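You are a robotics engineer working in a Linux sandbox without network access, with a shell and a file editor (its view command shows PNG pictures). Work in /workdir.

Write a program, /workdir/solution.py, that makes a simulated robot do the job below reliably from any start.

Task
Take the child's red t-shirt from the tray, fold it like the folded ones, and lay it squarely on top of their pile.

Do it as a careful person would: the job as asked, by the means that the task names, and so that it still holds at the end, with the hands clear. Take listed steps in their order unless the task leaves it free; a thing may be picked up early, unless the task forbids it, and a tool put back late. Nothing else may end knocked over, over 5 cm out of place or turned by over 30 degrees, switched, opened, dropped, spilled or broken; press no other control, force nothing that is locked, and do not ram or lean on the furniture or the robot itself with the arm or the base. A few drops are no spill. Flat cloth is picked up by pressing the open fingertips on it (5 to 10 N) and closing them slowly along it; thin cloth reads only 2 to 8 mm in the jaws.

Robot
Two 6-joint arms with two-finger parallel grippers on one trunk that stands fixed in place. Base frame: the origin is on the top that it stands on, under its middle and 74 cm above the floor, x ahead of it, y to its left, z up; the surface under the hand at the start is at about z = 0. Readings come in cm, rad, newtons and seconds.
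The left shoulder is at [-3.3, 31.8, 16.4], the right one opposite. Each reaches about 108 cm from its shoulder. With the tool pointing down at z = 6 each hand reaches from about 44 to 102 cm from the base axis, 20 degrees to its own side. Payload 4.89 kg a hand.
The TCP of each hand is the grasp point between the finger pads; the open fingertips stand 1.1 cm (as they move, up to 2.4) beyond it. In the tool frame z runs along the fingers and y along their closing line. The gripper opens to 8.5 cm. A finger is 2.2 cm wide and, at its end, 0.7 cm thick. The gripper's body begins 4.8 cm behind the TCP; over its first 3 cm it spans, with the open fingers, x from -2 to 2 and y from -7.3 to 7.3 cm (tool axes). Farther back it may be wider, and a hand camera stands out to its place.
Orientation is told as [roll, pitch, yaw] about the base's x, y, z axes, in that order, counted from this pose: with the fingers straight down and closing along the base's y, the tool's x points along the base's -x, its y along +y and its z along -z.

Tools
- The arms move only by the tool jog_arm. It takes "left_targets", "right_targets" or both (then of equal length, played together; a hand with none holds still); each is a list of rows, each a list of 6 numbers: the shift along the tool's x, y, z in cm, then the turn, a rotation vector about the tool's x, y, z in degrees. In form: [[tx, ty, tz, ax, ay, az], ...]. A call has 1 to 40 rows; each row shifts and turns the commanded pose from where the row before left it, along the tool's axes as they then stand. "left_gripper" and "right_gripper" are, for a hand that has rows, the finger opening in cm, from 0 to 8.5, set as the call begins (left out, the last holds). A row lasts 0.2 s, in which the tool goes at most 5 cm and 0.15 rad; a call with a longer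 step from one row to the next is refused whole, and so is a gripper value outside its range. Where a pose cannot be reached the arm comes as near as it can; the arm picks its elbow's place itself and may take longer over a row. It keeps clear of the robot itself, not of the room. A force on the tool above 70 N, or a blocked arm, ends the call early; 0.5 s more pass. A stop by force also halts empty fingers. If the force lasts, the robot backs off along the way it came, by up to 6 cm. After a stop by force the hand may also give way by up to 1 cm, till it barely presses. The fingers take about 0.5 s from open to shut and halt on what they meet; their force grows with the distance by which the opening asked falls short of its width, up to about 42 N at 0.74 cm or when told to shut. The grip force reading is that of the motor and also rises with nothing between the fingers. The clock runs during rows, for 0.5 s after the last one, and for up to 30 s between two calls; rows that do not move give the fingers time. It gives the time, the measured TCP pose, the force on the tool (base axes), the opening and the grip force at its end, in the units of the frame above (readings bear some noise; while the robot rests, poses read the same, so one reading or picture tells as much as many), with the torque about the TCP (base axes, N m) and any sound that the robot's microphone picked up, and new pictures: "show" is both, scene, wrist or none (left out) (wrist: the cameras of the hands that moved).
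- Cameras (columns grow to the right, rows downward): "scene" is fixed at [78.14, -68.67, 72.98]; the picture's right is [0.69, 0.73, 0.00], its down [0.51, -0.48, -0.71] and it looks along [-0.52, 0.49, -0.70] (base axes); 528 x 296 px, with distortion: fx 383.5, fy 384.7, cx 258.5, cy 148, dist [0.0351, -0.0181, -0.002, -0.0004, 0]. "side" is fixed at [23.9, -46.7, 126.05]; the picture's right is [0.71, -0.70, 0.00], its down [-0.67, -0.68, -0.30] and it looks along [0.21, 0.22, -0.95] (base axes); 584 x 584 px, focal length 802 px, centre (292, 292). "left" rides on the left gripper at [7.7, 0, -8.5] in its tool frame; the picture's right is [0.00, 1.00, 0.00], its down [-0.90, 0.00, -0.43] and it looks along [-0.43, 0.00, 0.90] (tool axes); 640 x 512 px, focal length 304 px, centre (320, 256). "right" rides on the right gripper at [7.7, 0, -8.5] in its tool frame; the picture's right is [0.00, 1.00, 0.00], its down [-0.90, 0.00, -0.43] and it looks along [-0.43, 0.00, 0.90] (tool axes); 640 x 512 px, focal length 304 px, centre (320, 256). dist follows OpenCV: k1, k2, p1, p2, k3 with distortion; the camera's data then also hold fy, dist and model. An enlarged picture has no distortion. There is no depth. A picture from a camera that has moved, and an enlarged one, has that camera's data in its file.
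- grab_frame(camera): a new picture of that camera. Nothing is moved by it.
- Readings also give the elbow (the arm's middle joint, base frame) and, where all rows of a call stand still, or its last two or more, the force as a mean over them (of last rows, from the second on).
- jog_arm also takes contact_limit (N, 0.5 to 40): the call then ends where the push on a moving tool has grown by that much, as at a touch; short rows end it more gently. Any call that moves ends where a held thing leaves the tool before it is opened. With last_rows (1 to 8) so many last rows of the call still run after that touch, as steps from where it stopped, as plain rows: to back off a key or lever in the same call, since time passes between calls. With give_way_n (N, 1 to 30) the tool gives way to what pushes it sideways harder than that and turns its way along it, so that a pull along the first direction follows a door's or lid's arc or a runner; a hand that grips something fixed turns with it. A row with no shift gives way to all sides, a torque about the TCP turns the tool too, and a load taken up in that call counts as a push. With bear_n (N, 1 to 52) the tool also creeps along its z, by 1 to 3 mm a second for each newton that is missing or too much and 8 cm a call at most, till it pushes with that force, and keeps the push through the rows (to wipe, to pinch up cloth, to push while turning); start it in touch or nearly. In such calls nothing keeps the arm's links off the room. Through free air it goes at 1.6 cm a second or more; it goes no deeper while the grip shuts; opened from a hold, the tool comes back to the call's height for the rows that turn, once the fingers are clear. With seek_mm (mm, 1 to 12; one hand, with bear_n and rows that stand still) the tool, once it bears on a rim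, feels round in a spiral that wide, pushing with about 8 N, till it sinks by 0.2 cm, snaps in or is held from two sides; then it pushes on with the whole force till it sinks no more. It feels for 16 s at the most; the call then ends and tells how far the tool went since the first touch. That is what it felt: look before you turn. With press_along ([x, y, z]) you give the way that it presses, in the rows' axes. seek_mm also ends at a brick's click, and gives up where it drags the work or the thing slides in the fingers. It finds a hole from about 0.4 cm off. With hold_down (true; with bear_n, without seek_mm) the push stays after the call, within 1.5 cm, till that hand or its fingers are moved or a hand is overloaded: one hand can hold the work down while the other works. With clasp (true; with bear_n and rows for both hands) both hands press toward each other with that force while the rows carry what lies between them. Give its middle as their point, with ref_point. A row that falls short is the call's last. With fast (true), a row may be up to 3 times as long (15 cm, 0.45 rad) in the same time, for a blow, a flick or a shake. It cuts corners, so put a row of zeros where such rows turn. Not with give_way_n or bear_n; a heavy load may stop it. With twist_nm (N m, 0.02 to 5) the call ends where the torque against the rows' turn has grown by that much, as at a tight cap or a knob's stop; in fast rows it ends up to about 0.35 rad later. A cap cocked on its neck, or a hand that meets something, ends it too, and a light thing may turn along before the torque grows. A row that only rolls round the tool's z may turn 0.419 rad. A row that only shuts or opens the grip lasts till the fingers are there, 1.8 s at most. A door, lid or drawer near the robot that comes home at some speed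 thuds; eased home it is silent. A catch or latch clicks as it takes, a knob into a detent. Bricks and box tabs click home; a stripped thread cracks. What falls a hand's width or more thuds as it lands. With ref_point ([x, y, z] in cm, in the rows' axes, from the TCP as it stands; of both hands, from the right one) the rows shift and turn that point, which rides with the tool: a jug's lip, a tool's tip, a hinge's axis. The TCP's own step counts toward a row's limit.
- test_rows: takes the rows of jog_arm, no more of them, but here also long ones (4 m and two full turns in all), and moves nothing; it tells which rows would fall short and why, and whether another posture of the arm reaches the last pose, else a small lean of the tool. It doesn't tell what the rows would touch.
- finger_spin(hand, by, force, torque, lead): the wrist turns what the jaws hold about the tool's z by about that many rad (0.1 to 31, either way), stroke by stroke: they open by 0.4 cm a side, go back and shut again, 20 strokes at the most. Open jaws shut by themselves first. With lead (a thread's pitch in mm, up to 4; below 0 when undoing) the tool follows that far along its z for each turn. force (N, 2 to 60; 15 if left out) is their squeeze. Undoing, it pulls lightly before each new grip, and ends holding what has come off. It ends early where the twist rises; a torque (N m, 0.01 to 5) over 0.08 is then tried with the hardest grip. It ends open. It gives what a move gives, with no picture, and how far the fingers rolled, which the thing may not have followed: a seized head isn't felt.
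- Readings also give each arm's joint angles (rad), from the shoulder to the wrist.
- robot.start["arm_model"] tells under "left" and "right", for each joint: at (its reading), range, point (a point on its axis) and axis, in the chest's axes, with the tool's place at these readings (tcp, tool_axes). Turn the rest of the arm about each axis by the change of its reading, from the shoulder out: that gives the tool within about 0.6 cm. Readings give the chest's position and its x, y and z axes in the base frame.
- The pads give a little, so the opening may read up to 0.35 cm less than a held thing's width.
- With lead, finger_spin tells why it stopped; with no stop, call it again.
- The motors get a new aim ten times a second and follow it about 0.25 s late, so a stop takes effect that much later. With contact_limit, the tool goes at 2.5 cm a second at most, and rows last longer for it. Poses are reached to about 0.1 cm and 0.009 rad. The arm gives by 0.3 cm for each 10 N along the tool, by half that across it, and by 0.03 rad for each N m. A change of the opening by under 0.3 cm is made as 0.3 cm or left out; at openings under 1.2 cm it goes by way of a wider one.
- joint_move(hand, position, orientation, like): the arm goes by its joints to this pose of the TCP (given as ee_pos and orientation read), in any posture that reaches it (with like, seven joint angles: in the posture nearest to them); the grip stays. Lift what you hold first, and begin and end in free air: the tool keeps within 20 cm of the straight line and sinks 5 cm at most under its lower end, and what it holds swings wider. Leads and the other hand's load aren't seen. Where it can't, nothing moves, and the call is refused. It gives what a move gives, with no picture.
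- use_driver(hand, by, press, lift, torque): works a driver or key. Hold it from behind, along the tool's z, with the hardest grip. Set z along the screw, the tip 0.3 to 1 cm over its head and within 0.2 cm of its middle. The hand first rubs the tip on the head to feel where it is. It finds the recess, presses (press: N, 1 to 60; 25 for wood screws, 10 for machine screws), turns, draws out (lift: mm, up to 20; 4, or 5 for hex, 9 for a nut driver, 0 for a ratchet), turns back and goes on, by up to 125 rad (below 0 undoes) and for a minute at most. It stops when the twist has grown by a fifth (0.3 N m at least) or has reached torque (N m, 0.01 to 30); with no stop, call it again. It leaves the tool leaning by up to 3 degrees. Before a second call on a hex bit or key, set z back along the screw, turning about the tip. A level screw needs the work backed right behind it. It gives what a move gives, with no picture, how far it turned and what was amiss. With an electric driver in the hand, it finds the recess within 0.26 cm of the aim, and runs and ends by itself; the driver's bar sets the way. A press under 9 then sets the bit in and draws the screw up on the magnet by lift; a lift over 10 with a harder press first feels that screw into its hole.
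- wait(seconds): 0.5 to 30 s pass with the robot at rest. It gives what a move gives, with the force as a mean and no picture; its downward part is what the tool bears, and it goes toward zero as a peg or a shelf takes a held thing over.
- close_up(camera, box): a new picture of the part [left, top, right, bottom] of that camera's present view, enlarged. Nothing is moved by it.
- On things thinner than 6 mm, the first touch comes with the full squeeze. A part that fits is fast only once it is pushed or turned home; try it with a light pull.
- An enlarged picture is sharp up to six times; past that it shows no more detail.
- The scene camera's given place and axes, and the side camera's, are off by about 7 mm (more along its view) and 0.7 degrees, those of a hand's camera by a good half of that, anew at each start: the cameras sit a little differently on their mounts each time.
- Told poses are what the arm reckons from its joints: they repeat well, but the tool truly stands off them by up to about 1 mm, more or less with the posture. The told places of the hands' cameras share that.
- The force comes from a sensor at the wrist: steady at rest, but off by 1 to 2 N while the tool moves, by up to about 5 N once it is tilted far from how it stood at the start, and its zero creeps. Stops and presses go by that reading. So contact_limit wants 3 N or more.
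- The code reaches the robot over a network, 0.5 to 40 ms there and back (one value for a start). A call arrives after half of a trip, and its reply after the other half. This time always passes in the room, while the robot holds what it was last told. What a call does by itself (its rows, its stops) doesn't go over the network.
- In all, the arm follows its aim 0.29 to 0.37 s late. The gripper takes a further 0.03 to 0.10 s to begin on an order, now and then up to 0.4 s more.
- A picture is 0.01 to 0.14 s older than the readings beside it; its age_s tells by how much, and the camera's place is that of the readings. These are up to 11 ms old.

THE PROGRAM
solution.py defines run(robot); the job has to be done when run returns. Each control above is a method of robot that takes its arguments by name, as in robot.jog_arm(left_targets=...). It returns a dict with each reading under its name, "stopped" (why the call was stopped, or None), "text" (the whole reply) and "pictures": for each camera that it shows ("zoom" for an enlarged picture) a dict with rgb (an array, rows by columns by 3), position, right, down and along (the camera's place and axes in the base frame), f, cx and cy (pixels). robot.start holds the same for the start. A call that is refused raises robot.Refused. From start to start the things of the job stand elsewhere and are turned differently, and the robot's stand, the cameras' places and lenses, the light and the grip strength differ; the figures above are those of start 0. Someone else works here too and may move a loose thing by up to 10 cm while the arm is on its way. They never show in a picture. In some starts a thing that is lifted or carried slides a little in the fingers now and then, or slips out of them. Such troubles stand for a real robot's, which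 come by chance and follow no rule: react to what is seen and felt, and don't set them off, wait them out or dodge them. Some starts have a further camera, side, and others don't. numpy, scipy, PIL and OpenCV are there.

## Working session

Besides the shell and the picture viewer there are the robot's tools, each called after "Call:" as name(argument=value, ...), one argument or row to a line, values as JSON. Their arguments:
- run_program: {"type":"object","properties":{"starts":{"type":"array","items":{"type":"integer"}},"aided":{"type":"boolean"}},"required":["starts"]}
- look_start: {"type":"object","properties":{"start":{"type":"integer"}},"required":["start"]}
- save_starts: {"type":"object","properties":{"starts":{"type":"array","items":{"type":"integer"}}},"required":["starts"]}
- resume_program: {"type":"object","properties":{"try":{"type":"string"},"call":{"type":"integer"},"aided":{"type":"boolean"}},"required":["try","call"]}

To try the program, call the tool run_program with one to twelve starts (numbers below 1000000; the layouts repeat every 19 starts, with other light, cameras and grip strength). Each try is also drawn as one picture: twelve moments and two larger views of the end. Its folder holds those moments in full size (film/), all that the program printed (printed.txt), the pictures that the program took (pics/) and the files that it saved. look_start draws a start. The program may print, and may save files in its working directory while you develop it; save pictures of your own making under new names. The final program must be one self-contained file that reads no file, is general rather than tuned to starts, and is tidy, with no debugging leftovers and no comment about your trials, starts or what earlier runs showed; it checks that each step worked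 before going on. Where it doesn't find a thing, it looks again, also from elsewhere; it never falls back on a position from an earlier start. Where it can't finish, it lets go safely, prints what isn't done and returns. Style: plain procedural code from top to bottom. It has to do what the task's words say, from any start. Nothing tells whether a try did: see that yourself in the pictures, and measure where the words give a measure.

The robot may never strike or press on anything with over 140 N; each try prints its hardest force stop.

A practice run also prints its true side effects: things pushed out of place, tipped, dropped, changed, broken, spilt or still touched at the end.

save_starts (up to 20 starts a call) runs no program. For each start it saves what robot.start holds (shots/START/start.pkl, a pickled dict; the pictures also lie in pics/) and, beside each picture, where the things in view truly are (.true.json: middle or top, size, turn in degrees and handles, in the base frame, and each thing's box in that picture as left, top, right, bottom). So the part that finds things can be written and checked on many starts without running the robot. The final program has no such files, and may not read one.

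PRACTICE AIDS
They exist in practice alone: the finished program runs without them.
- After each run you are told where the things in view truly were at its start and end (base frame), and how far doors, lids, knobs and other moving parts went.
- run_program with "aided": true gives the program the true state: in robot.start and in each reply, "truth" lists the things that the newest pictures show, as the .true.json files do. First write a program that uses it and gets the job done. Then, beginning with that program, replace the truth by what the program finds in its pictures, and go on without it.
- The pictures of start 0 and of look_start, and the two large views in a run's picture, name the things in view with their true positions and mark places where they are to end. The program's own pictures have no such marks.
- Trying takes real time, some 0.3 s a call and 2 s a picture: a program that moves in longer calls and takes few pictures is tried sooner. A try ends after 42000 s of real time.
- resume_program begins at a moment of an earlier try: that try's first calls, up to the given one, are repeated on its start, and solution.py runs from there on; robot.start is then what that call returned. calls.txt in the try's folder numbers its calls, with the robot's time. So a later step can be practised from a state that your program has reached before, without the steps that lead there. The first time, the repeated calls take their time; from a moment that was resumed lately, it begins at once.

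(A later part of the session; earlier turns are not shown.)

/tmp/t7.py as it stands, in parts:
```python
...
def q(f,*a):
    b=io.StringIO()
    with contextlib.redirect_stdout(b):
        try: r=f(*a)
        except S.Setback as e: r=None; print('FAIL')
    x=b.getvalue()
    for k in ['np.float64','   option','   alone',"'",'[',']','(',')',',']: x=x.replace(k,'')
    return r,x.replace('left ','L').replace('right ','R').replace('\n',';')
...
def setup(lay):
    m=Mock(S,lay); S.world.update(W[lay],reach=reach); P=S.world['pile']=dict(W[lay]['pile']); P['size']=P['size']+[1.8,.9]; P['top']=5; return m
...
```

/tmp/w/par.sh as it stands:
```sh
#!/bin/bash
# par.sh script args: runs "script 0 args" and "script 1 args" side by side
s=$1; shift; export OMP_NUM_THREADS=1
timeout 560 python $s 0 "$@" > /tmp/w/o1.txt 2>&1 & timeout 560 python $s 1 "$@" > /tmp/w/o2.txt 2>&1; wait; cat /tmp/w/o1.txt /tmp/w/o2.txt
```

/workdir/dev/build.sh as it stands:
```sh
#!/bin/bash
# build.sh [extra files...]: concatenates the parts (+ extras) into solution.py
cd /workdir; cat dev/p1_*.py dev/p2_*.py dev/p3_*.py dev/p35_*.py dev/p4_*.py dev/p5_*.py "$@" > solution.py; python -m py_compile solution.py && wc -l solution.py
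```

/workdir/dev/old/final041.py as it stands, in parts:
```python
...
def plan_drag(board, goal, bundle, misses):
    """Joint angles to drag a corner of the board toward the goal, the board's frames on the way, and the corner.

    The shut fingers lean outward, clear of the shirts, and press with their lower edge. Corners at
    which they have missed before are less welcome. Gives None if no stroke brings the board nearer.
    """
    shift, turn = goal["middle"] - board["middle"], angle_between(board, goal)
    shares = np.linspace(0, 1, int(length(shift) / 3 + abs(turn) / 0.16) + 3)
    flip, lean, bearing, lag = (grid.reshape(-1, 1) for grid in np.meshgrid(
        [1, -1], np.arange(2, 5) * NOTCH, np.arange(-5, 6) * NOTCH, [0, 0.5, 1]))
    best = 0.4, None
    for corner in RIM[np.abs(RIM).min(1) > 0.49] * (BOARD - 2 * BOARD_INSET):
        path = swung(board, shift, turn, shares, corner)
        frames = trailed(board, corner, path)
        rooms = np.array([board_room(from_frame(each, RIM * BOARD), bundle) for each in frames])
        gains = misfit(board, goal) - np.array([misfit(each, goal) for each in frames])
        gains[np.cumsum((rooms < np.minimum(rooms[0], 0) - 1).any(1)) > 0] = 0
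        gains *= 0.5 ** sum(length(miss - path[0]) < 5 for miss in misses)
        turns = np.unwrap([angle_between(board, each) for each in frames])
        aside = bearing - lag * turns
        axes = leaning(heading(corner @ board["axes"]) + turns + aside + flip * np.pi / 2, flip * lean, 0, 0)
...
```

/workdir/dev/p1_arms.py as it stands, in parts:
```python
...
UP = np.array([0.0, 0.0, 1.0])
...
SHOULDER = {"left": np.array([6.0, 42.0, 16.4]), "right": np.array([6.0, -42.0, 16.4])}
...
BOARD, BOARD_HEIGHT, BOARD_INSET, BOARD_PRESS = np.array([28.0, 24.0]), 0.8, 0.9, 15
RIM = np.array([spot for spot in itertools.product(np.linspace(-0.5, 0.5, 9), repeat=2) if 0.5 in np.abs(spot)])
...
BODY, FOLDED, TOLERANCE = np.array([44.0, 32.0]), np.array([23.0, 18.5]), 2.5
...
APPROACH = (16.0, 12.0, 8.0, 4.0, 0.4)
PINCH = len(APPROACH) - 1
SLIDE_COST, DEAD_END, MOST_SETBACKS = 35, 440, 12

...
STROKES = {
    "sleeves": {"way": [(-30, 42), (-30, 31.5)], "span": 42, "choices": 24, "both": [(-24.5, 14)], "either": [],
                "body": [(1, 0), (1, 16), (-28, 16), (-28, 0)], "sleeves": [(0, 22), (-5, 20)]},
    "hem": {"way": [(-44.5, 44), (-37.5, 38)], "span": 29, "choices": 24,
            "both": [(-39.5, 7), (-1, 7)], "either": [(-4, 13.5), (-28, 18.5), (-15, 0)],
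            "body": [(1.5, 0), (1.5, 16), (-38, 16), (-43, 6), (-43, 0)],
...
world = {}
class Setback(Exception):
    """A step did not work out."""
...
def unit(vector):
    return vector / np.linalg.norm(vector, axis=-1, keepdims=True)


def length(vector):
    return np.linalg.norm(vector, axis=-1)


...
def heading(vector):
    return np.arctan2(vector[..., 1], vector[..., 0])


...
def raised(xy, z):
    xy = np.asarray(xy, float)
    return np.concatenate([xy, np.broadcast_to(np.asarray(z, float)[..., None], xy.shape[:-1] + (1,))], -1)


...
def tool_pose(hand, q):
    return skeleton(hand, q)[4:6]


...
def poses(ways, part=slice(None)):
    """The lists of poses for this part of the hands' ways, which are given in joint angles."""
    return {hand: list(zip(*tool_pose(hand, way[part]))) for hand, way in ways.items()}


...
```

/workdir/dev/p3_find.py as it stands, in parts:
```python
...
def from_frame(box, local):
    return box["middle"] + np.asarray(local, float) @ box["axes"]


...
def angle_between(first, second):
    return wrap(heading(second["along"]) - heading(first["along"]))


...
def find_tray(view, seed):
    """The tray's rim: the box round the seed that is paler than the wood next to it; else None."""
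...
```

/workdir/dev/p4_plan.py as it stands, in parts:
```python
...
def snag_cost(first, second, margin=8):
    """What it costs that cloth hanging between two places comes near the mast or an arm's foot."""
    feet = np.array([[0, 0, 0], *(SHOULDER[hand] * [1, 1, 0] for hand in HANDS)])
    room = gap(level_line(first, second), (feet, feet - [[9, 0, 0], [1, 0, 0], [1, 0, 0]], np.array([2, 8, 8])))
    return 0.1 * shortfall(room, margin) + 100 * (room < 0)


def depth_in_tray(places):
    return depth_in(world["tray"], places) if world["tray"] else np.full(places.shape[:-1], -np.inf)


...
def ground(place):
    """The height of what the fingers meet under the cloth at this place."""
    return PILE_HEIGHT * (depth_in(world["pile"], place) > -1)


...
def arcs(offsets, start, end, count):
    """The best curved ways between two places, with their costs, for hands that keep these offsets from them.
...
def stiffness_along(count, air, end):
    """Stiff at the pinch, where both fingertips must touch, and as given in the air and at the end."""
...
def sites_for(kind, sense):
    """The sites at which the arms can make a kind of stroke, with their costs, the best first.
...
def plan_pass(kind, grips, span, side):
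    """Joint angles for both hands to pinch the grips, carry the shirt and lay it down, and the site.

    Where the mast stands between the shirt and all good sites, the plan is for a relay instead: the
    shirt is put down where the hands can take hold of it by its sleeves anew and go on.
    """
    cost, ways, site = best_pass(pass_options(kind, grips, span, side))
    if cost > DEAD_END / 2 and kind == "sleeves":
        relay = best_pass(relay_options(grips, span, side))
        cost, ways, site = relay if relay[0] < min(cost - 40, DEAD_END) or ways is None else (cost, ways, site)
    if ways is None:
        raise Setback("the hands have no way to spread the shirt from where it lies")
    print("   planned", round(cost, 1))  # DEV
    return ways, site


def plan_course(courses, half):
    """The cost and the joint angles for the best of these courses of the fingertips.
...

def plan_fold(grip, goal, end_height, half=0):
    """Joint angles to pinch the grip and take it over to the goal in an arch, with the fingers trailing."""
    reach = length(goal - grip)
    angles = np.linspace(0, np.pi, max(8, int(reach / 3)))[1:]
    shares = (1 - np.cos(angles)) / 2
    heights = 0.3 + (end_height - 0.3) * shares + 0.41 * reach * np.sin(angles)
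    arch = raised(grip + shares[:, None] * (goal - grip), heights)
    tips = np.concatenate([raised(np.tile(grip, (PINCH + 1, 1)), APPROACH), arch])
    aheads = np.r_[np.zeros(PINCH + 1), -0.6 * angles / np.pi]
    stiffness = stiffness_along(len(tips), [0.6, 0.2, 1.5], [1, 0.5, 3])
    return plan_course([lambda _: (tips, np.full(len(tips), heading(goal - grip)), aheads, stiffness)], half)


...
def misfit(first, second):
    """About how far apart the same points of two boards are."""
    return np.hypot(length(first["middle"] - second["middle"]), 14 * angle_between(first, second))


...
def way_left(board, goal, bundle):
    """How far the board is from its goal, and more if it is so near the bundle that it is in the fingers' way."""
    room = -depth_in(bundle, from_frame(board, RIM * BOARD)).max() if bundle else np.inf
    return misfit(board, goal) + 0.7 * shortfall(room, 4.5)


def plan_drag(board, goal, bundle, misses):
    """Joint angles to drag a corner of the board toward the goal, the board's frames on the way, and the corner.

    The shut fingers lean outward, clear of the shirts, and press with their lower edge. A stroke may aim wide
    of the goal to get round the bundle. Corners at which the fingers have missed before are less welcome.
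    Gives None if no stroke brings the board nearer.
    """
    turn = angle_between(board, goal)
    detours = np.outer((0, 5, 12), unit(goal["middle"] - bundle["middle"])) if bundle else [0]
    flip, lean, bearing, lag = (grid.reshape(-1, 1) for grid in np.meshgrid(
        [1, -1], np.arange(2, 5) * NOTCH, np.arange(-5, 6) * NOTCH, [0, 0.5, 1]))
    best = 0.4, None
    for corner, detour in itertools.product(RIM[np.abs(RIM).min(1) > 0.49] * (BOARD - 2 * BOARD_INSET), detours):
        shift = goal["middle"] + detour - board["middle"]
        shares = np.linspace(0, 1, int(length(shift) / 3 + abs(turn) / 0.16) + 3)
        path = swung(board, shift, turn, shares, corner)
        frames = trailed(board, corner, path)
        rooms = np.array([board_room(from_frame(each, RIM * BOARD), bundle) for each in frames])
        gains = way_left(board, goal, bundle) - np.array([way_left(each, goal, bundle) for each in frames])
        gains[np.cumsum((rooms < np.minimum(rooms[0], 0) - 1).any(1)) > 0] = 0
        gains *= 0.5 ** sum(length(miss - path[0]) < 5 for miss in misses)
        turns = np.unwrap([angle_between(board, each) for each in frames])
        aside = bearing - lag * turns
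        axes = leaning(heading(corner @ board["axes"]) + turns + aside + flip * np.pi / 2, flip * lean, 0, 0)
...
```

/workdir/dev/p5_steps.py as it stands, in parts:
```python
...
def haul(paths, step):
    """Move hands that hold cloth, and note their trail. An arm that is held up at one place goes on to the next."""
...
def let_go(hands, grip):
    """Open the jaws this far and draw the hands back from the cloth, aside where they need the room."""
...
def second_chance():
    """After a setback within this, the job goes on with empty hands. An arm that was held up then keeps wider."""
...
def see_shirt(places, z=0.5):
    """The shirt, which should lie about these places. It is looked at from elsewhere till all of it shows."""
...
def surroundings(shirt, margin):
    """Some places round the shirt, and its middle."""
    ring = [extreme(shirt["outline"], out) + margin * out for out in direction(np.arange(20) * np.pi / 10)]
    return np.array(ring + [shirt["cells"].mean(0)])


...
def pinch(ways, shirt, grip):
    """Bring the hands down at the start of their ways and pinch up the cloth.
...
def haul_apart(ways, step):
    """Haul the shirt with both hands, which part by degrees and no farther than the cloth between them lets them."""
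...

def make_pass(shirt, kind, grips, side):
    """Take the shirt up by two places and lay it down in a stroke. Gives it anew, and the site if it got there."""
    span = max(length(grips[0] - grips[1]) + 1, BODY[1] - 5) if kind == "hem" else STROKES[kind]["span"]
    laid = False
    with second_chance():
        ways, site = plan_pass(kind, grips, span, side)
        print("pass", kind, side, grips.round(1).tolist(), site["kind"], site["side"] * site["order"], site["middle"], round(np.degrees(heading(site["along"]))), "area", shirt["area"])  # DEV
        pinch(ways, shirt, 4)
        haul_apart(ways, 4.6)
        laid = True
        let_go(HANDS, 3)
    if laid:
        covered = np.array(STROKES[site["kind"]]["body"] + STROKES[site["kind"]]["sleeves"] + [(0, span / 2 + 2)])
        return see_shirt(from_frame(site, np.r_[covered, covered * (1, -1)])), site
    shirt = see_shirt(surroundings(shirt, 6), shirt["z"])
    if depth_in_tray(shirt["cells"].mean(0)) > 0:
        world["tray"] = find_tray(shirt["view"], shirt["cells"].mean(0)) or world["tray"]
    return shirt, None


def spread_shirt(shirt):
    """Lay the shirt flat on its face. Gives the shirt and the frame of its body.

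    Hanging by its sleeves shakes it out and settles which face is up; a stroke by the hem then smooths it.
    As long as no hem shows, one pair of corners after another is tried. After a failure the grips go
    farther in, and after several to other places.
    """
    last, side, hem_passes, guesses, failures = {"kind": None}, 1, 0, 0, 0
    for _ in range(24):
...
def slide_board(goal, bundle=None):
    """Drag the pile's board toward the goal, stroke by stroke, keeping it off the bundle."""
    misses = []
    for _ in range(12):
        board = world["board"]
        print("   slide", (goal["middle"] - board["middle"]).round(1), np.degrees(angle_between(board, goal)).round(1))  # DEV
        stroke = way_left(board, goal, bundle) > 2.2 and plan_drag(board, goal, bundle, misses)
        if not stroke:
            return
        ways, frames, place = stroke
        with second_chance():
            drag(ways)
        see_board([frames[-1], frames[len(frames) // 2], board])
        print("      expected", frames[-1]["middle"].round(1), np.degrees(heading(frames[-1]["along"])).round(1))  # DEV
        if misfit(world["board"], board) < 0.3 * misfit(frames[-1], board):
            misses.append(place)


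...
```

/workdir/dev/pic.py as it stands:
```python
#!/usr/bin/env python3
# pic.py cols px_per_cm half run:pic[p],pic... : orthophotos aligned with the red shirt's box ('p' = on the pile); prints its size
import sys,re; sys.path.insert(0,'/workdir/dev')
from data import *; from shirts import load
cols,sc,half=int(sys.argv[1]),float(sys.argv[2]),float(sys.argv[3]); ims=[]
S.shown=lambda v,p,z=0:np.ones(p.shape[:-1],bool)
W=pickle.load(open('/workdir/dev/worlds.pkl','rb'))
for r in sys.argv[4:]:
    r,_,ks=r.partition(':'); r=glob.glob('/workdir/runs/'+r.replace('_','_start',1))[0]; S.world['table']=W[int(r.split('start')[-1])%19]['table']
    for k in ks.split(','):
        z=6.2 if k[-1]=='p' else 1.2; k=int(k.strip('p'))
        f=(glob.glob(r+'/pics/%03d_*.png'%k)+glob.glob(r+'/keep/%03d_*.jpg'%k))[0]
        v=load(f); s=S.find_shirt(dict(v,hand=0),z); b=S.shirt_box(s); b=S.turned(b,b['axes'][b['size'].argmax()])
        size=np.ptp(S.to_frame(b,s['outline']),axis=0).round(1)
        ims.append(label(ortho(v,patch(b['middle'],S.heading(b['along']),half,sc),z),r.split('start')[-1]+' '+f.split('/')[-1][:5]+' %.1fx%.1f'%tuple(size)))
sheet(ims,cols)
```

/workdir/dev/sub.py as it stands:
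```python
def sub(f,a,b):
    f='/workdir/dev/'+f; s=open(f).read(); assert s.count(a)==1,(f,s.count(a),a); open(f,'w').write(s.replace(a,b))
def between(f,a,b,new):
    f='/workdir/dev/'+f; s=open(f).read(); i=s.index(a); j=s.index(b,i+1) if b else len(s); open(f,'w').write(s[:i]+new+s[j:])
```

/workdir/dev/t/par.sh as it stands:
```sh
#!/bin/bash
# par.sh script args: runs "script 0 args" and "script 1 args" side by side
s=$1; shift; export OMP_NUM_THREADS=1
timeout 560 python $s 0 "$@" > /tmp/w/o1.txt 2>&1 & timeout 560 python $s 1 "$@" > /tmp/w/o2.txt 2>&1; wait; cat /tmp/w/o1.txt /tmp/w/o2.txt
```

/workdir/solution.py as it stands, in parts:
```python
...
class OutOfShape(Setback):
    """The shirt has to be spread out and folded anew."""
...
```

```bash
cd /workdir/dev; cat > /tmp/e1.py <<'E'
from sub import *
A,F,H,P,T='p1_arms.py','p3_find.py','p35_shirt.py','p4_plan.py','p5_steps.py'
sub(P,'''    The shut fingers lean outward, clear of the shirts, and press with their lower edge. A stroke may aim wide
    of the goal to get round the bundle. Corners at which the fingers have missed before are less welcome.
    Gives None if no stroke brings the board nearer.
    """
    turn = angle_between(board, goal)
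    detours = np.outer((0, 5, 12), unit(goal["middle"] - bundle["middle"])) if bundle else [0]
''','''    The shut fingers lean outward, clear of the shirts, and press with their lower edge. Corners at
    which they have missed before are less welcome. Gives None if no stroke brings the board nearer.
    """
    shift, turn = goal["middle"] - board["middle"], angle_between(board, goal)
    shares = np.linspace(0, 1, int(length(shift) / 3 + abs(turn) / 0.16) + 3)
''')
sub(P,'''    for corner, detour in itertools.product(RIM[np.abs(RIM).min(1) > 0.49] * (BOARD - 2 * BOARD_INSET), detours):
        shift = goal["middle"] + detour - board["middle"]
        shares = np.linspace(0, 1, int(length(shift) / 3 + abs(turn) / 0.16) + 3)
        path''','''    for corner in RIM[np.abs(RIM).min(1) > 0.49] * (BOARD - 2 * BOARD_INSET):
        path''')
sub(T,'''"""Drag the pile's board toward the goal, stroke by stroke, keeping it off the bundle."""''','''"""Drag the pile's board toward the goal, stroke by stroke. Where the bundle bars the way, a stroke aims wide of it."""''')
sub(T,'''        stroke = way_left(board, goal, bundle) > 2.2 and plan_drag(board, goal, bundle, misses)
''','''        stroke = way_left(board, goal, bundle) > 2.2 and plan_drag(board, goal, bundle, misses)
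        if stroke is None and bundle and misfit(board, goal) > 5:
            wide = dict(goal, middle=goal["middle"] + 12 * unit(board["middle"] - bundle["middle"]))
            stroke = plan_drag(board, wide, bundle, misses)
''')
E
PYTHONPATH=. python /tmp/e1.py && ./build.sh dev/x_log.py
/tmp/w/par.sh /tmp/w/b2.py 6 | sed 's/ back / b/g; s/mis//g; s/gap//g'
```

```text
1758 solution.py
stuck 16 [([3.4, 4.2, 3.4, 11.6, 4.0, 4.8, 3.2], 0.9), ([3.7, 5.5, 4.0, 13.0, 3.5, 3.0, 3.6], 1.1), ([3.1, 3.9, 4.9, 3.5, 12.4, 3.9, 3.0, 3.5], 0.2)]
stuck 16 [([13.1, 4.0, 4.4], 2.2), ([14.4, 5.7, 5.6, 4.3], 0.9), ([11.7, 10.2, 4.6], 2.1)]
2 | (-52,26) 136 |  5.0 carry 22 32s | n4 1.4 5.5/5.5 c23 bn4 1.4 | n4 0.4 4.3/5.0 c22 bn5 1.2 | n4 0.4 5.3/5.3 c22 bn5 2.1 | n4 0.9 3.4/4.2 c22 bn6 1.4 | n4 0.7 4.3/4.5 c22 bn4 1.8 | n4 1.4 5.5/6.1 c24 bn5 0.4
6 | (-51,26) 147 |  5.1 carry 21 34s | n5 0.4 3.4/5.4 c21 bn4 0.7 | n3 0.5 4.4/4.4 c21 bn5 1.1 | n3 0.8 4.6/6.0 c22 bn5 0.8 | n5 0.6 2.8/5.8 c21 bn8 0.6 | n5 0.9 4.0/5.3 c22 bn4 1.4 | n4 1.4 2.9/5.3 c22 bn5 0.3
13 | (-51,26) 134 |  5.8 carry 30 30s | n4 1.5 6.3/6.3 c30 bn4 2.2 | n3 2.2 4.8/5.6 c30 bn5 1.2 | n4 0.4 5.4/6.1 c30 bn5 1.9 | n4 0.9 4.2/5.6 c30 bn6 1.9 | n4 0.7 5.2/5.2 c29 bn4 1.4 | n4 1.4 6.2/6.8 c31 bn4 1.0
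14 | (-45,30) 131 |  5.9 carry 19 25s | n3 2.0 3.8/4.9 c18 bn3 1.6 | n3 0.3 5.6/5.6 c18 bn3 0.2 | n2 1.0 6.5/6.5 c20 bn3 0.4 | n4 0.6 5.3/5.7 c18 bn5 1.0 | n3 1.6 3.7/4.8 c18 bn4 0.9 | n4 1.0 3.9/6.6 c19 bn3 0.4
7 | (-54,22) 137 |  6.1 carry 26 35s | n4 1.1 4.0/6.3 c29 bn5 0.9 | n4 0.6 5.5/6.0 c29 bn5 2.2 | n4 0.5 5.0/6.1 c29 bn6 1.1 | n4 1.0 4.3/5.0 c26 bn7 1.8 | n4 0.9 5.3/5.3 c26 bn5 0.9 | n4 1.6 7.1/7.4 c29 bn4 2.1
16 | (-48,28) 132 |  5.6 carry 22 27s | n3 1.3 3.8/6.4 c22 bn4 0.9 | n3 0.8 5.1/6.1 c22 bn3 2.1 | n3 1.0 5.3/6.6 c22 bn4 1.1 | n4 0.9 4.3/5.4 c22 bn4 1.8 | n4 0.6 5.2/5.2 c22 bn3 1.6 | n3 1.8 4.0/4.3 c21 bn2 0.6
stuck 11 [([4.8, 7.1, 3.5, 9.3, 4.7, 4.1], 0.3), ([5.3, 9.9, 4.6, 3.6, 6.7, 2.6, 4.6], 1.0), ([4.5, 9.9, 3.9, 7.6, 3.3, 4.4], 1.3)]
stuck 11 [([13.3, 3.0, 2.9, 4.3], 0.5), ([14.9, 5.4, 5.9], 1.9), ([11.5, 6.4, 6.0, 4.5], 0.8)]
3 | (-51,27) 144 |  5.6 carry 25 31s | n3 0.4 5.8/5.8 c27 bn5 0.5 | n3 0.5 5.1/5.1 c25 bn5 1.3 | n3 0.9 5.8/6.3 c26 bn5 1.1 | n4 0.6 3.9/5.8 c27 bn6 1.9 | n2 2.0 4.8/7.5 c27 bn4 1.1 | n4 1.3 6.0/6.4 c26 bn4 1.3
6 | (-51,20) 157 |  5.2 carry 25 37s | n4 1.0 5.8/5.8 c26 bn6 0.4 | n3 1.6 5.1/5.2 c27 bn5 1.1 | n4 0.4 5.2/5.4 c25 bn5 1.1 | n5 0.7 1.4/5.4 c25 bn7 2.2 | n4 2.1 4.3/4.3 c26 bn5 1.3 | n4 1.8 4.9/5.9 c27 bn3 1.8
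14 | (-49,26) 141 |  5.9 carry 24 27s | n3 1.6 3.7/6.3 c24 bn4 1.3 | n3 0.4 4.8/5.6 c24 bn3 1.2 | n3 0.5 4.8/6.1 c24 bn3 1.9 | n4 0.7 5.5/5.5 c24 bn4 1.5 | n2 1.9 5.9/6.4 c24 bn4 0.7 | n4 1.5 3.5/6.6 c24 bn4 0.6
18 | (30,5) 74 |  10.0 carry 51 18s | n1 1.9 9.6/9.6 c45 bn2 0.5 | n2 0.4 10.0/10.0 c51 bn1 2.0 | n2 0.5 10.7/10.7 c49 bn2 0.6 | n1 1.5 8.8/8.8 c50 bn2 1.7 | n2 0.8 7.5/9.4 c54 bn2 0.8 | n1 1.8 12.3/12.3 c47 bn2 0.7
11 | (-52,23) 160 |  5.3 carry 34 36s | n4 0.7 3.3/6.0 c34 bn5 0.3 | n3 0.6 4.6/4.6 c33 bn4 1.5 | n3 1.2 4.9/6.4 c36 bn4 0.9 | n4 0.7 -0.1/5.3 c33 bn6 0.8 | n4 1.6 3.5/5.7 c36 bn3 1.1 | n4 1.7 2.4/6.7 c36 bn3 1.8
2 | (-46,30) 126 |  4.7 carry 28 26s | n4 1.1 4.9/4.9 c28 bn3 0.7 | n3 1.5 5.0/5.7 c30 bn3 1.0 | n3 1.6 5.3/6.4 c30 bn3 1.3 | n4 0.8 4.5/4.5 c28 bn3 0.7 | n4 0.4 4.4/4.4 c28 bn3 1.6 | n4 0.7 3.3/5.4 c29 bn3 1.0
```

```bash
cd /workdir/dev; cat > /tmp/e1.py <<'E'
from sub import *
A,F,H,P,T='p1_arms.py','p3_find.py','p35_shirt.py','p4_plan.py','p5_steps.py'
sub(A,'35, 440, 12','35, 440, 16')
sub(T,'''    misses = []
    for _ in range(12):''','''    misses = []
    for _ in range(16):''')
sub(T,'''"""Drag the pile's board toward the goal, stroke by stroke. Where the bundle bars the way, a stroke aims wide of it."""''','''"""Drag the pile's board toward the goal, stroke by stroke. Where the bundle bars the way, a stroke aims wide."""''')
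sub(P,'''    """Joint angles for both hands to pinch the grips, carry the shirt and lay it down, and the site.
''','''    """Joint angles for both hands to pinch the grips, carry the shirt and lay it down, and the site; else None.
''')
sub(P,'''    if ways is None:
        raise Setback("the hands have no way to spread the shirt from where it lies")
    print("   planned", round(cost, 1))  # DEV
    return ways, site
''','''    print("   planned", round(cost, 1))  # DEV
    return ways and (ways, site)
''')
sub(P,'''def plan_fold(grip''','''def plan_fetch(grip):
    """Joint angles for one hand to take the shirt by this grip to where both reach it, and the site; else None."""
    lift = raised(grip, ground(grip)) + np.outer(np.r_[APPROACH, np.linspace(4.5, 38, 9)], UP)

    def course(team, lay, closing):
        ways, costs = arcs(team, lift[-1], lay[0], int(length(lay[0] - lift[-1]) / 3.8) + 3)
        tips = np.concatenate([lift, ways[(costs + snag_cost(ways, ways, 16).sum(1)).argmin(), 1:-1], lay])
        stiffness = stiffness_along(len(tips), [0.08, 0.08, 0.02], [0.4, 0.4, 0.03])
        return tips, np.full(len(tips), closing), np.zeros(len(tips)), stiffness

    for _, site in sorted(sites_for("sleeves", 1) + sites_for("sleeves", -1), key=lambda site: site[0])[:8]:
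        lays = [np.linspace(*raised(from_frame(site, [(-20, left), (-20, -left)]), (42, 1.5)), 11) for left in (14, -14)]
        ways = plan_course([functools.partial(course, lay=lay, closing=closing)
                            for lay in lays for closing in (0, np.pi / 2)], 0)[1]
        if ways:
            return ways, dict(site, kind=None)
    return None


def plan_fold(grip''')
between(T,'def make_pass(','def spread_shirt','''def make_pass(shirt, kind, grips, side, last_resort):
    """Take the shirt up by two places and lay it down in a stroke. Gives it anew, and the site if it got there.

    If both hands cannot get at it, one hand fetches it to a better place, as a last resort.
    """
    span = max(length(grips[0] - grips[1]) + 1, BODY[1] - 5) if kind == "hem" else STROKES[kind]["span"]
    middle = shirt["cells"][length(shirt["cells"] - shirt["cells"].mean(0)).argmin()]
    laid = False
    with second_chance():
        planned = plan_pass(kind, grips, span, side) or last_resort and plan_fetch(middle)
        if not planned:
            raise Setback("the hands have no way to spread the shirt from where it lies")
        ways, site = planned
        print("pass", kind, side, grips.round(1).tolist(), site["kind"], site.get("side", 0) * site.get("order", 0), site["middle"], round(np.degrees(heading(site["along"]))), "area", shirt["area"])  # DEV
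        pinch(ways, shirt, 4)
        if len(ways) == 2:
            haul_apart(ways, 4.6)
        else:
            haul(poses(ways, slice(PINCH + 1, None)), 3)
        laid = True
        let_go(ways, 3)
    if laid:
        stroke = STROKES[site["kind"] or "sleeves"]
        covered = np.array(stroke["body"] + stroke["sleeves"] + [(0, span / 2 + 2)])
        return see_shirt(from_frame(site, np.r_[covered, covered * (1, -1)])), site
    shirt = see_shirt(surroundings(shirt, 6), shirt["z"])
    if depth_in_tray(shirt["cells"].mean(0)) > 0:
        world["tray"] = find_tray(shirt["view"], shirt["cells"].mean(0)) or world["tray"]
    return shirt, None


''')
sub(T,'make_pass(shirt, kind, grips, side)\n','make_pass(shirt, kind, grips, side, failures >= 3)\n')
E
PYTHONPATH=. python /tmp/e1.py && ./final.sh; ./build.sh dev/x_log.py
cat > /tmp/w/f1.py <<'E'
import sys; sys.path.insert(0,'/workdir/dev/t')
from t7 import *
lay=[int(x) for x in sys.argv[2:]][int(sys.argv[1])]
setup(lay); P=S.world['pile']; t=time.time()
r,x=q(S.plan_fetch,P['middle']); w,site=r; print(lay,list(w),site['middle'],np.degrees(S.heading(site['along'])),round(time.time()-t),flush=True)
pickle.dump(S.world['sites'],open(f'/tmp/w/sites{lay}.pkl','wb'))
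(h,way),=w.items(); T,Ax=S.tool_pose(h,way); print(np.c_[T,np.degrees(np.arccos(-Ax[:,2,2].clip(-1,1)))][::2].round().astype(int).tolist())
for g in ([(-20,12),(-20,-14)],[(-20,14),(-20,-12)],[(-14,8),(-22,-14)],[(-26,8),(-18,-14)],[(-14,-8),(-22,14)],[(-26,-8),(-18,14)]):
    g=np.array(sorted(S.from_frame(site,g),key=lambda e:S.length(e-S.SHOULDER['left'][:2])))
    r,x=q(S.plan_pass,'sleeves',g,42,1); print(' ',g.round().tolist(),r and (r[1]['kind'],r[1]['middle']),x.split('planned')[-1],round(time.time()-t),flush=True)
E
/tmp/w/par.sh /tmp/w/f1.py 16 3
```

```text
1727 solution.py
long 1067 121 lays = [np.linspace(*raised(from_frame(site, [(-20, left), (
unused top: set()
1786 solution.py
16 ['left'] [-50.  24.] 150.0 383
[[-22, 49, 23, 15], [-22, 49, 15, 15], [-22, 49, 8, 15], [-22, 49, 16, 15], [-22, 49, 24, 15], [-22, 49, 33, 15], [-22, 49, 41, 15], [-22, 47, 45, 0], [-23, 41, 45, 0], [-24, 35, 45, 0], [-25, 29, 44, 0], [-27, 24, 40, 0], [-30, 19, 32, 0], [-33, 14, 24, 0], [-35, 9, 16, 0], [-38, 4, 8, 0]]
  [[-26.0, 26.0], [-39.0, 4.0]] ('sleeves', array([-18.,   6.]))  162.4; 388
  [[-27.0, 24.0], [-40.0, 2.0]] ('sleeves', array([-18.,   2.]))  161.5; 392
  [[-24.0, 25.0], [-42.0, 10.0]] ('sleeves', array([-18.,   2.]))  163.1; 397
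  [[-27.0, 27.0], [-31.0, 4.0]] ('sleeves', array([-20.,   8.]))  171.1; 440
  [[-34.0, 24.0], [-38.0, 1.0]] ('sleeves', array([-18.,   2.]))  161.6; 444
  [[-23.0, 18.0], [-41.0, 3.0]] ('sleeves', array([-18.,   2.]))  161.5; 448
3 ['left'] [-42.  26.] 119.99999999999999 264
[[-13, 51, 23, 0], [-13, 51, 15, 0], [-13, 51, 8, 0], [-14, 51, 16, 15], [-14, 50, 24, 21], [-13, 50, 33, 15], [-13, 50, 41, 15], [-16, 48, 45, 0], [-21, 41, 45, 0], [-23, 35, 45, 0], [-24, 28, 44, 0], [-23, 22, 44, 0], [-20, 16, 44, 0], [-25, 13, 36, 0], [-30, 11, 28, 15], [-34, 8, 20, 15], [-39, 4, 12, 0], [-44, 2, 4, 0]]
  [[-20.0, 16.0], [-42.0, 3.0]] ('relay', array([-34.,  12.]))  182.5; 506
```

```bash
cd /workdir/dev; cat > /tmp/e1.py <<'E'
from sub import *
sub('p4_plan.py','''        lays = [np.linspace(*raised(from_frame(site, [(-20, left), (-20, -left)]), (42, 1.5)), 11) for left in (14, -14)]
''','''        lays = [np.linspace(*raised(from_frame(site, [(-20, u), (-20, -u)]), (42, 1.5)), 11) for u in (14, -14)]
''')
E
PYTHONPATH=. python /tmp/e1.py
cat > x_fault2.py <<'E'


import os
real_neat, faults = neat_box, [os.getcwd()[-3:] in ("705", "714", "719")]


def neat_box(shirt, along, slack):
    box = real_neat(shirt, along, slack)
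    if slack and faults[0]:
        faults[0] = False
        raise OutOfShape("INJECTED")
    return box
E
./build.sh dev/x_log.py dev/x_fault2.py; cd ..; cp solution.py dev/old/v042.py
```

```text
1798 solution.py
```

Call:
run_program(
  starts=[705,714,719,720,712,708,721,709,716],
)

```text
start 705: the program ran to its end; ended at 1493 s after 531 calls; force stops 0; side effects: none; picture: runs/042_start705/film.png
truly, at the start (base frame, cm): small red t-shirt middle [35.9, -2.0, 3.9], its own corners (two of the hem, then the upper outer ends) [[39.2, 1.2, 0.7], [35.5, -0.7, 0.5], [27.9, 1.0, 0.5], [43.6, -9.0, 0.5]], the middle of its top edge [32.4, -6.4, 1.1], 21% lying open; wash tray middle [36.0, -2.8, 1.6], turned 127.0 degrees
truly, at the end (base frame, cm): small red t-shirt middle [-18.3, 50.2, 6.3], its own corners (two of the hem, then the upper outer ends) [[-21.1, 42.3, 5.9], [-24.1, 45.5, 6.1], [-25.1, 52.3, 6.6], [-20.4, 47.3, 6.6]], the middle of its top edge [-25.9, 42.5, 5.1], 27% lying open; folded t-shirt middle [-18.6, 49.8, 3.9], turned 136.0 degrees; folded t-shirt middle [-19.1, 50.4, 1.8], turned 133.0 degrees; linen board middle [-18.8, 50.1, 0.4], turned 135.0 degrees
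Starting over, because INJECTED.
Trying again, because the hands have no way to spread the shirt from where it lies.
Trying again, because the hands have no way to spread the shirt from where it lies.
Trying again, because the hands have no way to spread the shirt from where it lies.
Trying again, because the left hand did not get where it was to go (out of reach).
The shirt lies on the pile, 22.7 by 19.8 cm and within 0.5 cm of its edges.

start 714: the simulator could not run this start; take another

start 719: the program ran to its end; ended at 1308 s after 454 calls; force stops 0; side effects: none; picture: runs/042_start719/film.png
truly, at the start (base frame, cm): small red t-shirt middle [32.5, -1.0, 3.9], its own corners (two of the hem, then the upper outer ends) [[34.4, 3.2, 0.7], [31.7, 0.0, 0.5], [23.9, -1.1, 0.5], [42.2, -4.8, 0.5]], the middle of its top edge [30.9, -6.3, 1.1], 20% lying open; wash tray middle [32.8, -1.7, 1.6], turned 148.0 degrees
truly, at the end (base frame, cm): small red t-shirt middle [-36.2, 24.6, 1.6], its own corners (two of the hem, then the upper outer ends) [[-38.9, 29.5, 1.9], [-32.2, 28.8, 1.1], [-35.7, 28.2, 0.5], [-40.9, 28.2, 1.3]], the middle of its top edge [-30.3, 35.0, 0.2], 26% lying open; folded t-shirt middle [-20.4, 50.9, 3.9], turned 137.0 degrees; folded t-shirt middle [-20.9, 51.5, 1.8], turned 134.0 degrees; linen board middle [-20.6, 51.3, 0.4], turned 136.0 degrees
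Starting over, because INJECTED.
Trying again, because the hands have no way to spread the shirt from where it lies.
Trying again, because the hands have no way to spread the shirt from where it lies.
Trying again, because the hands have no way to spread the shirt from where it lies.
Trying again, because the hands have no way to spread the shirt from where it lies.
Trying again, because the hands have no way to spread the shirt from where it lies.
Traceback (most recent call last):
  File "solution.py", line 1751, in run
    fold_and_stack(shirt)
    ~~~~~~~~~~~~~~^^^^^^^
  File "solution.py", line 1727, in fold_and_stack
    deliver(shirt, box)
    ~~~~~~~^^^^^^^^^^^^
  File "solution.py", line 1699, in deliver
    put_on_pile(shirt, box)
    ~~~~~~~~~~~^^^^^^^^^^^^
  File "solution.py", line 1672, in put_on_pile
    raise Setback("the hands have no way to the pile")
<run_path>.Setback: the hands have no way to the pile

Not done: laying the shirt neatly on the pile, because the hands have no way to the pile.

start 720: the program ran to its end; ended at 321 s after 133 calls; force stops 0; side effects: none; picture: runs/042_start720/film.png
truly, at the start (base frame, cm): small red t-shirt middle [57.1, -46.1, 3.9], its own corners (two of the hem, then the upper outer ends) [[61.4, -44.3, 0.7], [57.2, -44.8, 0.5], [50.7, -40.4, 0.5], [61.7, -55.4, 0.5]], the middle of its top edge [52.3, -48.9, 1.1], 21% lying open; wash tray middle [56.9, -46.8, 1.6], turned 105.0 degrees; folded t-shirt middle [54.5, 16.6, 3.9], turned 67.0 degrees; folded t-shirt middle [55.0, 16.9, 1.8], turned 65.0 degrees; linen board middle [54.8, 17.0, 0.4], turned 66.0 degrees
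truly, at the end (base frame, cm): small red t-shirt middle [54.0, 16.6, 6.3], its own corners (two of the hem, then the upper outer ends) [[44.9, 16.0, 5.5], [49.5, 24.2, 6.4], [53.1, 21.8, 6.7], [51.4, 10.8, 6.4]], the middle of its top edge [43.3, 20.3, 4.4], 28% lying open; folded t-shirt middle [54.5, 16.6, 3.9], turned 67.0 degrees; folded t-shirt middle [55.0, 16.9, 1.8], turned 65.0 degrees; linen board middle [54.8, 17.0, 0.4], turned 66.0 degrees
The shirt lies on the pile, 22.6 by 20.4 cm and within 1.4 cm of its edges.

start 712: the program ran to its end; ended at 314 s after 128 calls; force stops 0; side effects: none; picture: runs/042_start712/film.png
truly, at the start (base frame, cm): small red t-shirt middle [50.2, -37.6, 3.9], its own corners (two of the hem, then the upper outer ends) [[54.7, -36.5, 0.7], [50.5, -36.3, 0.5], [44.7, -31.0, 0.5], [53.4, -47.5, 0.5]], the middle of its top edge [45.0, -39.7, 1.1], 20% lying open; wash tray middle [49.9, -38.3, 1.6], turned 97.0 degrees
truly, at the end (base frame, cm): small red t-shirt middle [52.5, 35.0, 6.2], its own corners (two of the hem, then the upper outer ends) [[45.3, 31.0, 6.0], [44.6, 37.9, 6.3], [48.8, 39.8, 6.2], [53.3, 28.9, 5.9]], the middle of its top edge [41.1, 34.0, 5.1], 29% lying open; folded t-shirt middle [51.5, 35.0, 3.9], turned 93.0 degrees; folded t-shirt middle [51.4, 35.7, 1.8], turned 91.0 degrees; linen board middle [51.6, 35.5, 0.4], turned 92.0 degrees
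The shirt lies on the pile, 23.3 by 20.2 cm and within 0.7 cm of its edges.

start 708: the program ran to its end; ended at 1364 s after 566 calls; force stops 0; side effects: none; picture: runs/042_start708/film.png
truly, at the start (base frame, cm): small red t-shirt middle [66.8, -28.7, 3.9], its own corners (two of the hem, then the upper outer ends) [[69.9, -25.3, 0.7], [66.4, -27.4, 0.5], [58.6, -26.2, 0.5], [74.9, -35.2, 0.5]], the middle of its top edge [63.7, -33.2, 1.1], 21% lying open; folded t-shirt middle [21.0, 15.4, 3.9], turned 155.0 degrees; folded t-shirt middle [20.4, 15.7, 1.8], turned 153.0 degrees; wash tray middle [66.9, -29.4, 1.6], turned 130.0 degrees; linen board middle [20.6, 15.7, 0.4], turned 154.0 degrees
truly, at the end (base frame, cm): small red t-shirt middle [19.6, 18.8, 6.2], its own corners (two of the hem, then the upper outer ends) [[19.4, 11.2, 5.8], [13.4, 14.8, 5.8], [15.0, 15.2, 5.7], [25.1, 15.6, 6.5]], the middle of its top edge [18.3, 6.9, 5.1], 27% lying open; folded t-shirt middle [21.4, 17.5, 3.9], turned 161.0 degrees; folded t-shirt middle [20.8, 17.1, 1.8], turned 158.0 degrees; linen board middle [21.1, 14.8, 0.4], turned 159.0 degrees
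Starting over, because the folded shirt is not shaped like the others.
Trying again, because the cloth slipped from the fingers.
Trying again, because the cloth slipped from the fingers.
Trying again, because the hands have no way to spread the shirt from where it lies.
The shirt lies on the pile, 23.9 by 18.5 cm and within 1.2 cm of its edges.

start 721: the program ran to its end; ended at 1760 s after 569 calls; force stops 0; side effects: none; picture: runs/042_start721/film.png
truly, at the start (base frame, cm): small red t-shirt middle [59.2, -20.6, 3.9], its own corners (two of the hem, then the upper outer ends) [[62.9, -17.8, 0.7], [59.1, -19.3, 0.5], [51.6, -16.7, 0.5], [66.1, -28.4, 0.5]], the middle of its top edge [55.3, -24.5, 1.1], 20% lying open; wash tray middle [59.2, -21.4, 1.6], turned 120.0 degrees
truly, at the end (base frame, cm): small red t-shirt middle [21.5, -28.7, 1.1], its own corners (two of the hem, then the upper outer ends) [[31.0, -41.7, 0.2], [20.5, -54.8, 1.3], [32.5, -24.3, 0.2], [27.0, -18.1, 0.7]], the middle of its top edge [13.7, -12.4, 2.3], 48% lying open; folded t-shirt middle [16.8, 20.4, 3.9], turned 133.0 degrees; folded t-shirt middle [16.2, 21.2, 1.8], turned 131.0 degrees; linen board middle [16.6, 20.8, 0.4], turned 132.0 degrees
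Starting over, because the folded shirt is not shaped like the others.
Trying again, because the hands have no way to spread the shirt from where it lies.
Trying again, because the left hand did not get where it was to go (out of reach).
Trying again, because the left hand did not get where it was to go (stopped in row 28 (right hand): the held thing left the tool; the commanded pose is now the measured one).
Trying again, because the cloth slipped from the fingers.
Trying again, because the left hand did not get where it was to go (out of reach).
Trying again, because the hands have no way to spread the shirt from where it lies.
Trying again, because the left hand did not get where it was to go (stopped in row 15 (right hand): the held thing left the tool; the commanded pose is now the measured one).
Trying again, because the hands have no way to spread the shirt from where it lies.
Trying again, because the hands have no way to spread the shirt from where it lies.
Trying again, because the hands have no way to spread the shirt from where it lies.
Traceback (most recent call last):
  File "solution.py", line 1751, in run
    fold_and_stack(shirt)
    ~~~~~~~~~~~~~~^^^^^^^
  File "solution.py", line 1722, in fold_and_stack
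    shirt, body = spread_shirt(shirt)
                  ~~~~~~~~~~~~^^^^^^^
  File "solution.py", line 1539, in spread_shirt
    raise Setback("the shirt would not lie flat")
<run_path>.Setback: the shirt would not lie flat

Not done: spreading the shirt, folding it and laying it on the pile, because the shirt would not lie flat.

start 709: the simulator could not run this start; take another

start 716: the program ran to its end; ended at 608 s after 241 calls; force stops 0; side effects: none; picture: runs/042_start716/film.png
truly, at the start (base frame, cm): small red t-shirt middle [37.1, -2.6, 3.9], its own corners (two of the hem, then the upper outer ends) [[40.7, 0.4, 0.7], [36.9, -1.3, 0.5], [29.3, 0.9, 0.5], [44.4, -10.0, 0.5]], the middle of its top edge [33.5, -6.7, 1.1], 21% lying open; wash tray middle [37.2, -3.4, 1.6], turned 123.0 degrees
truly, at the end (base frame, cm): small red t-shirt middle [-16.0, 46.8, 6.3], its own corners (two of the hem, then the upper outer ends) [[-19.0, 38.2, 6.4], [-23.9, 41.5, 5.7], [-17.5, 49.0, 6.7], [-13.2, 41.4, 5.8]], the middle of its top edge [-21.5, 37.9, 5.3], 25% lying open; folded t-shirt middle [-16.1, 47.4, 3.9], turned 145.0 degrees; folded t-shirt middle [-16.4, 47.4, 1.8], turned 142.0 degrees; linen board middle [-16.4, 47.7, 0.4], turned 143.0 degrees
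The shirt lies on the pile, 21.7 by 18.5 cm and within 1.7 cm of its edges.
```

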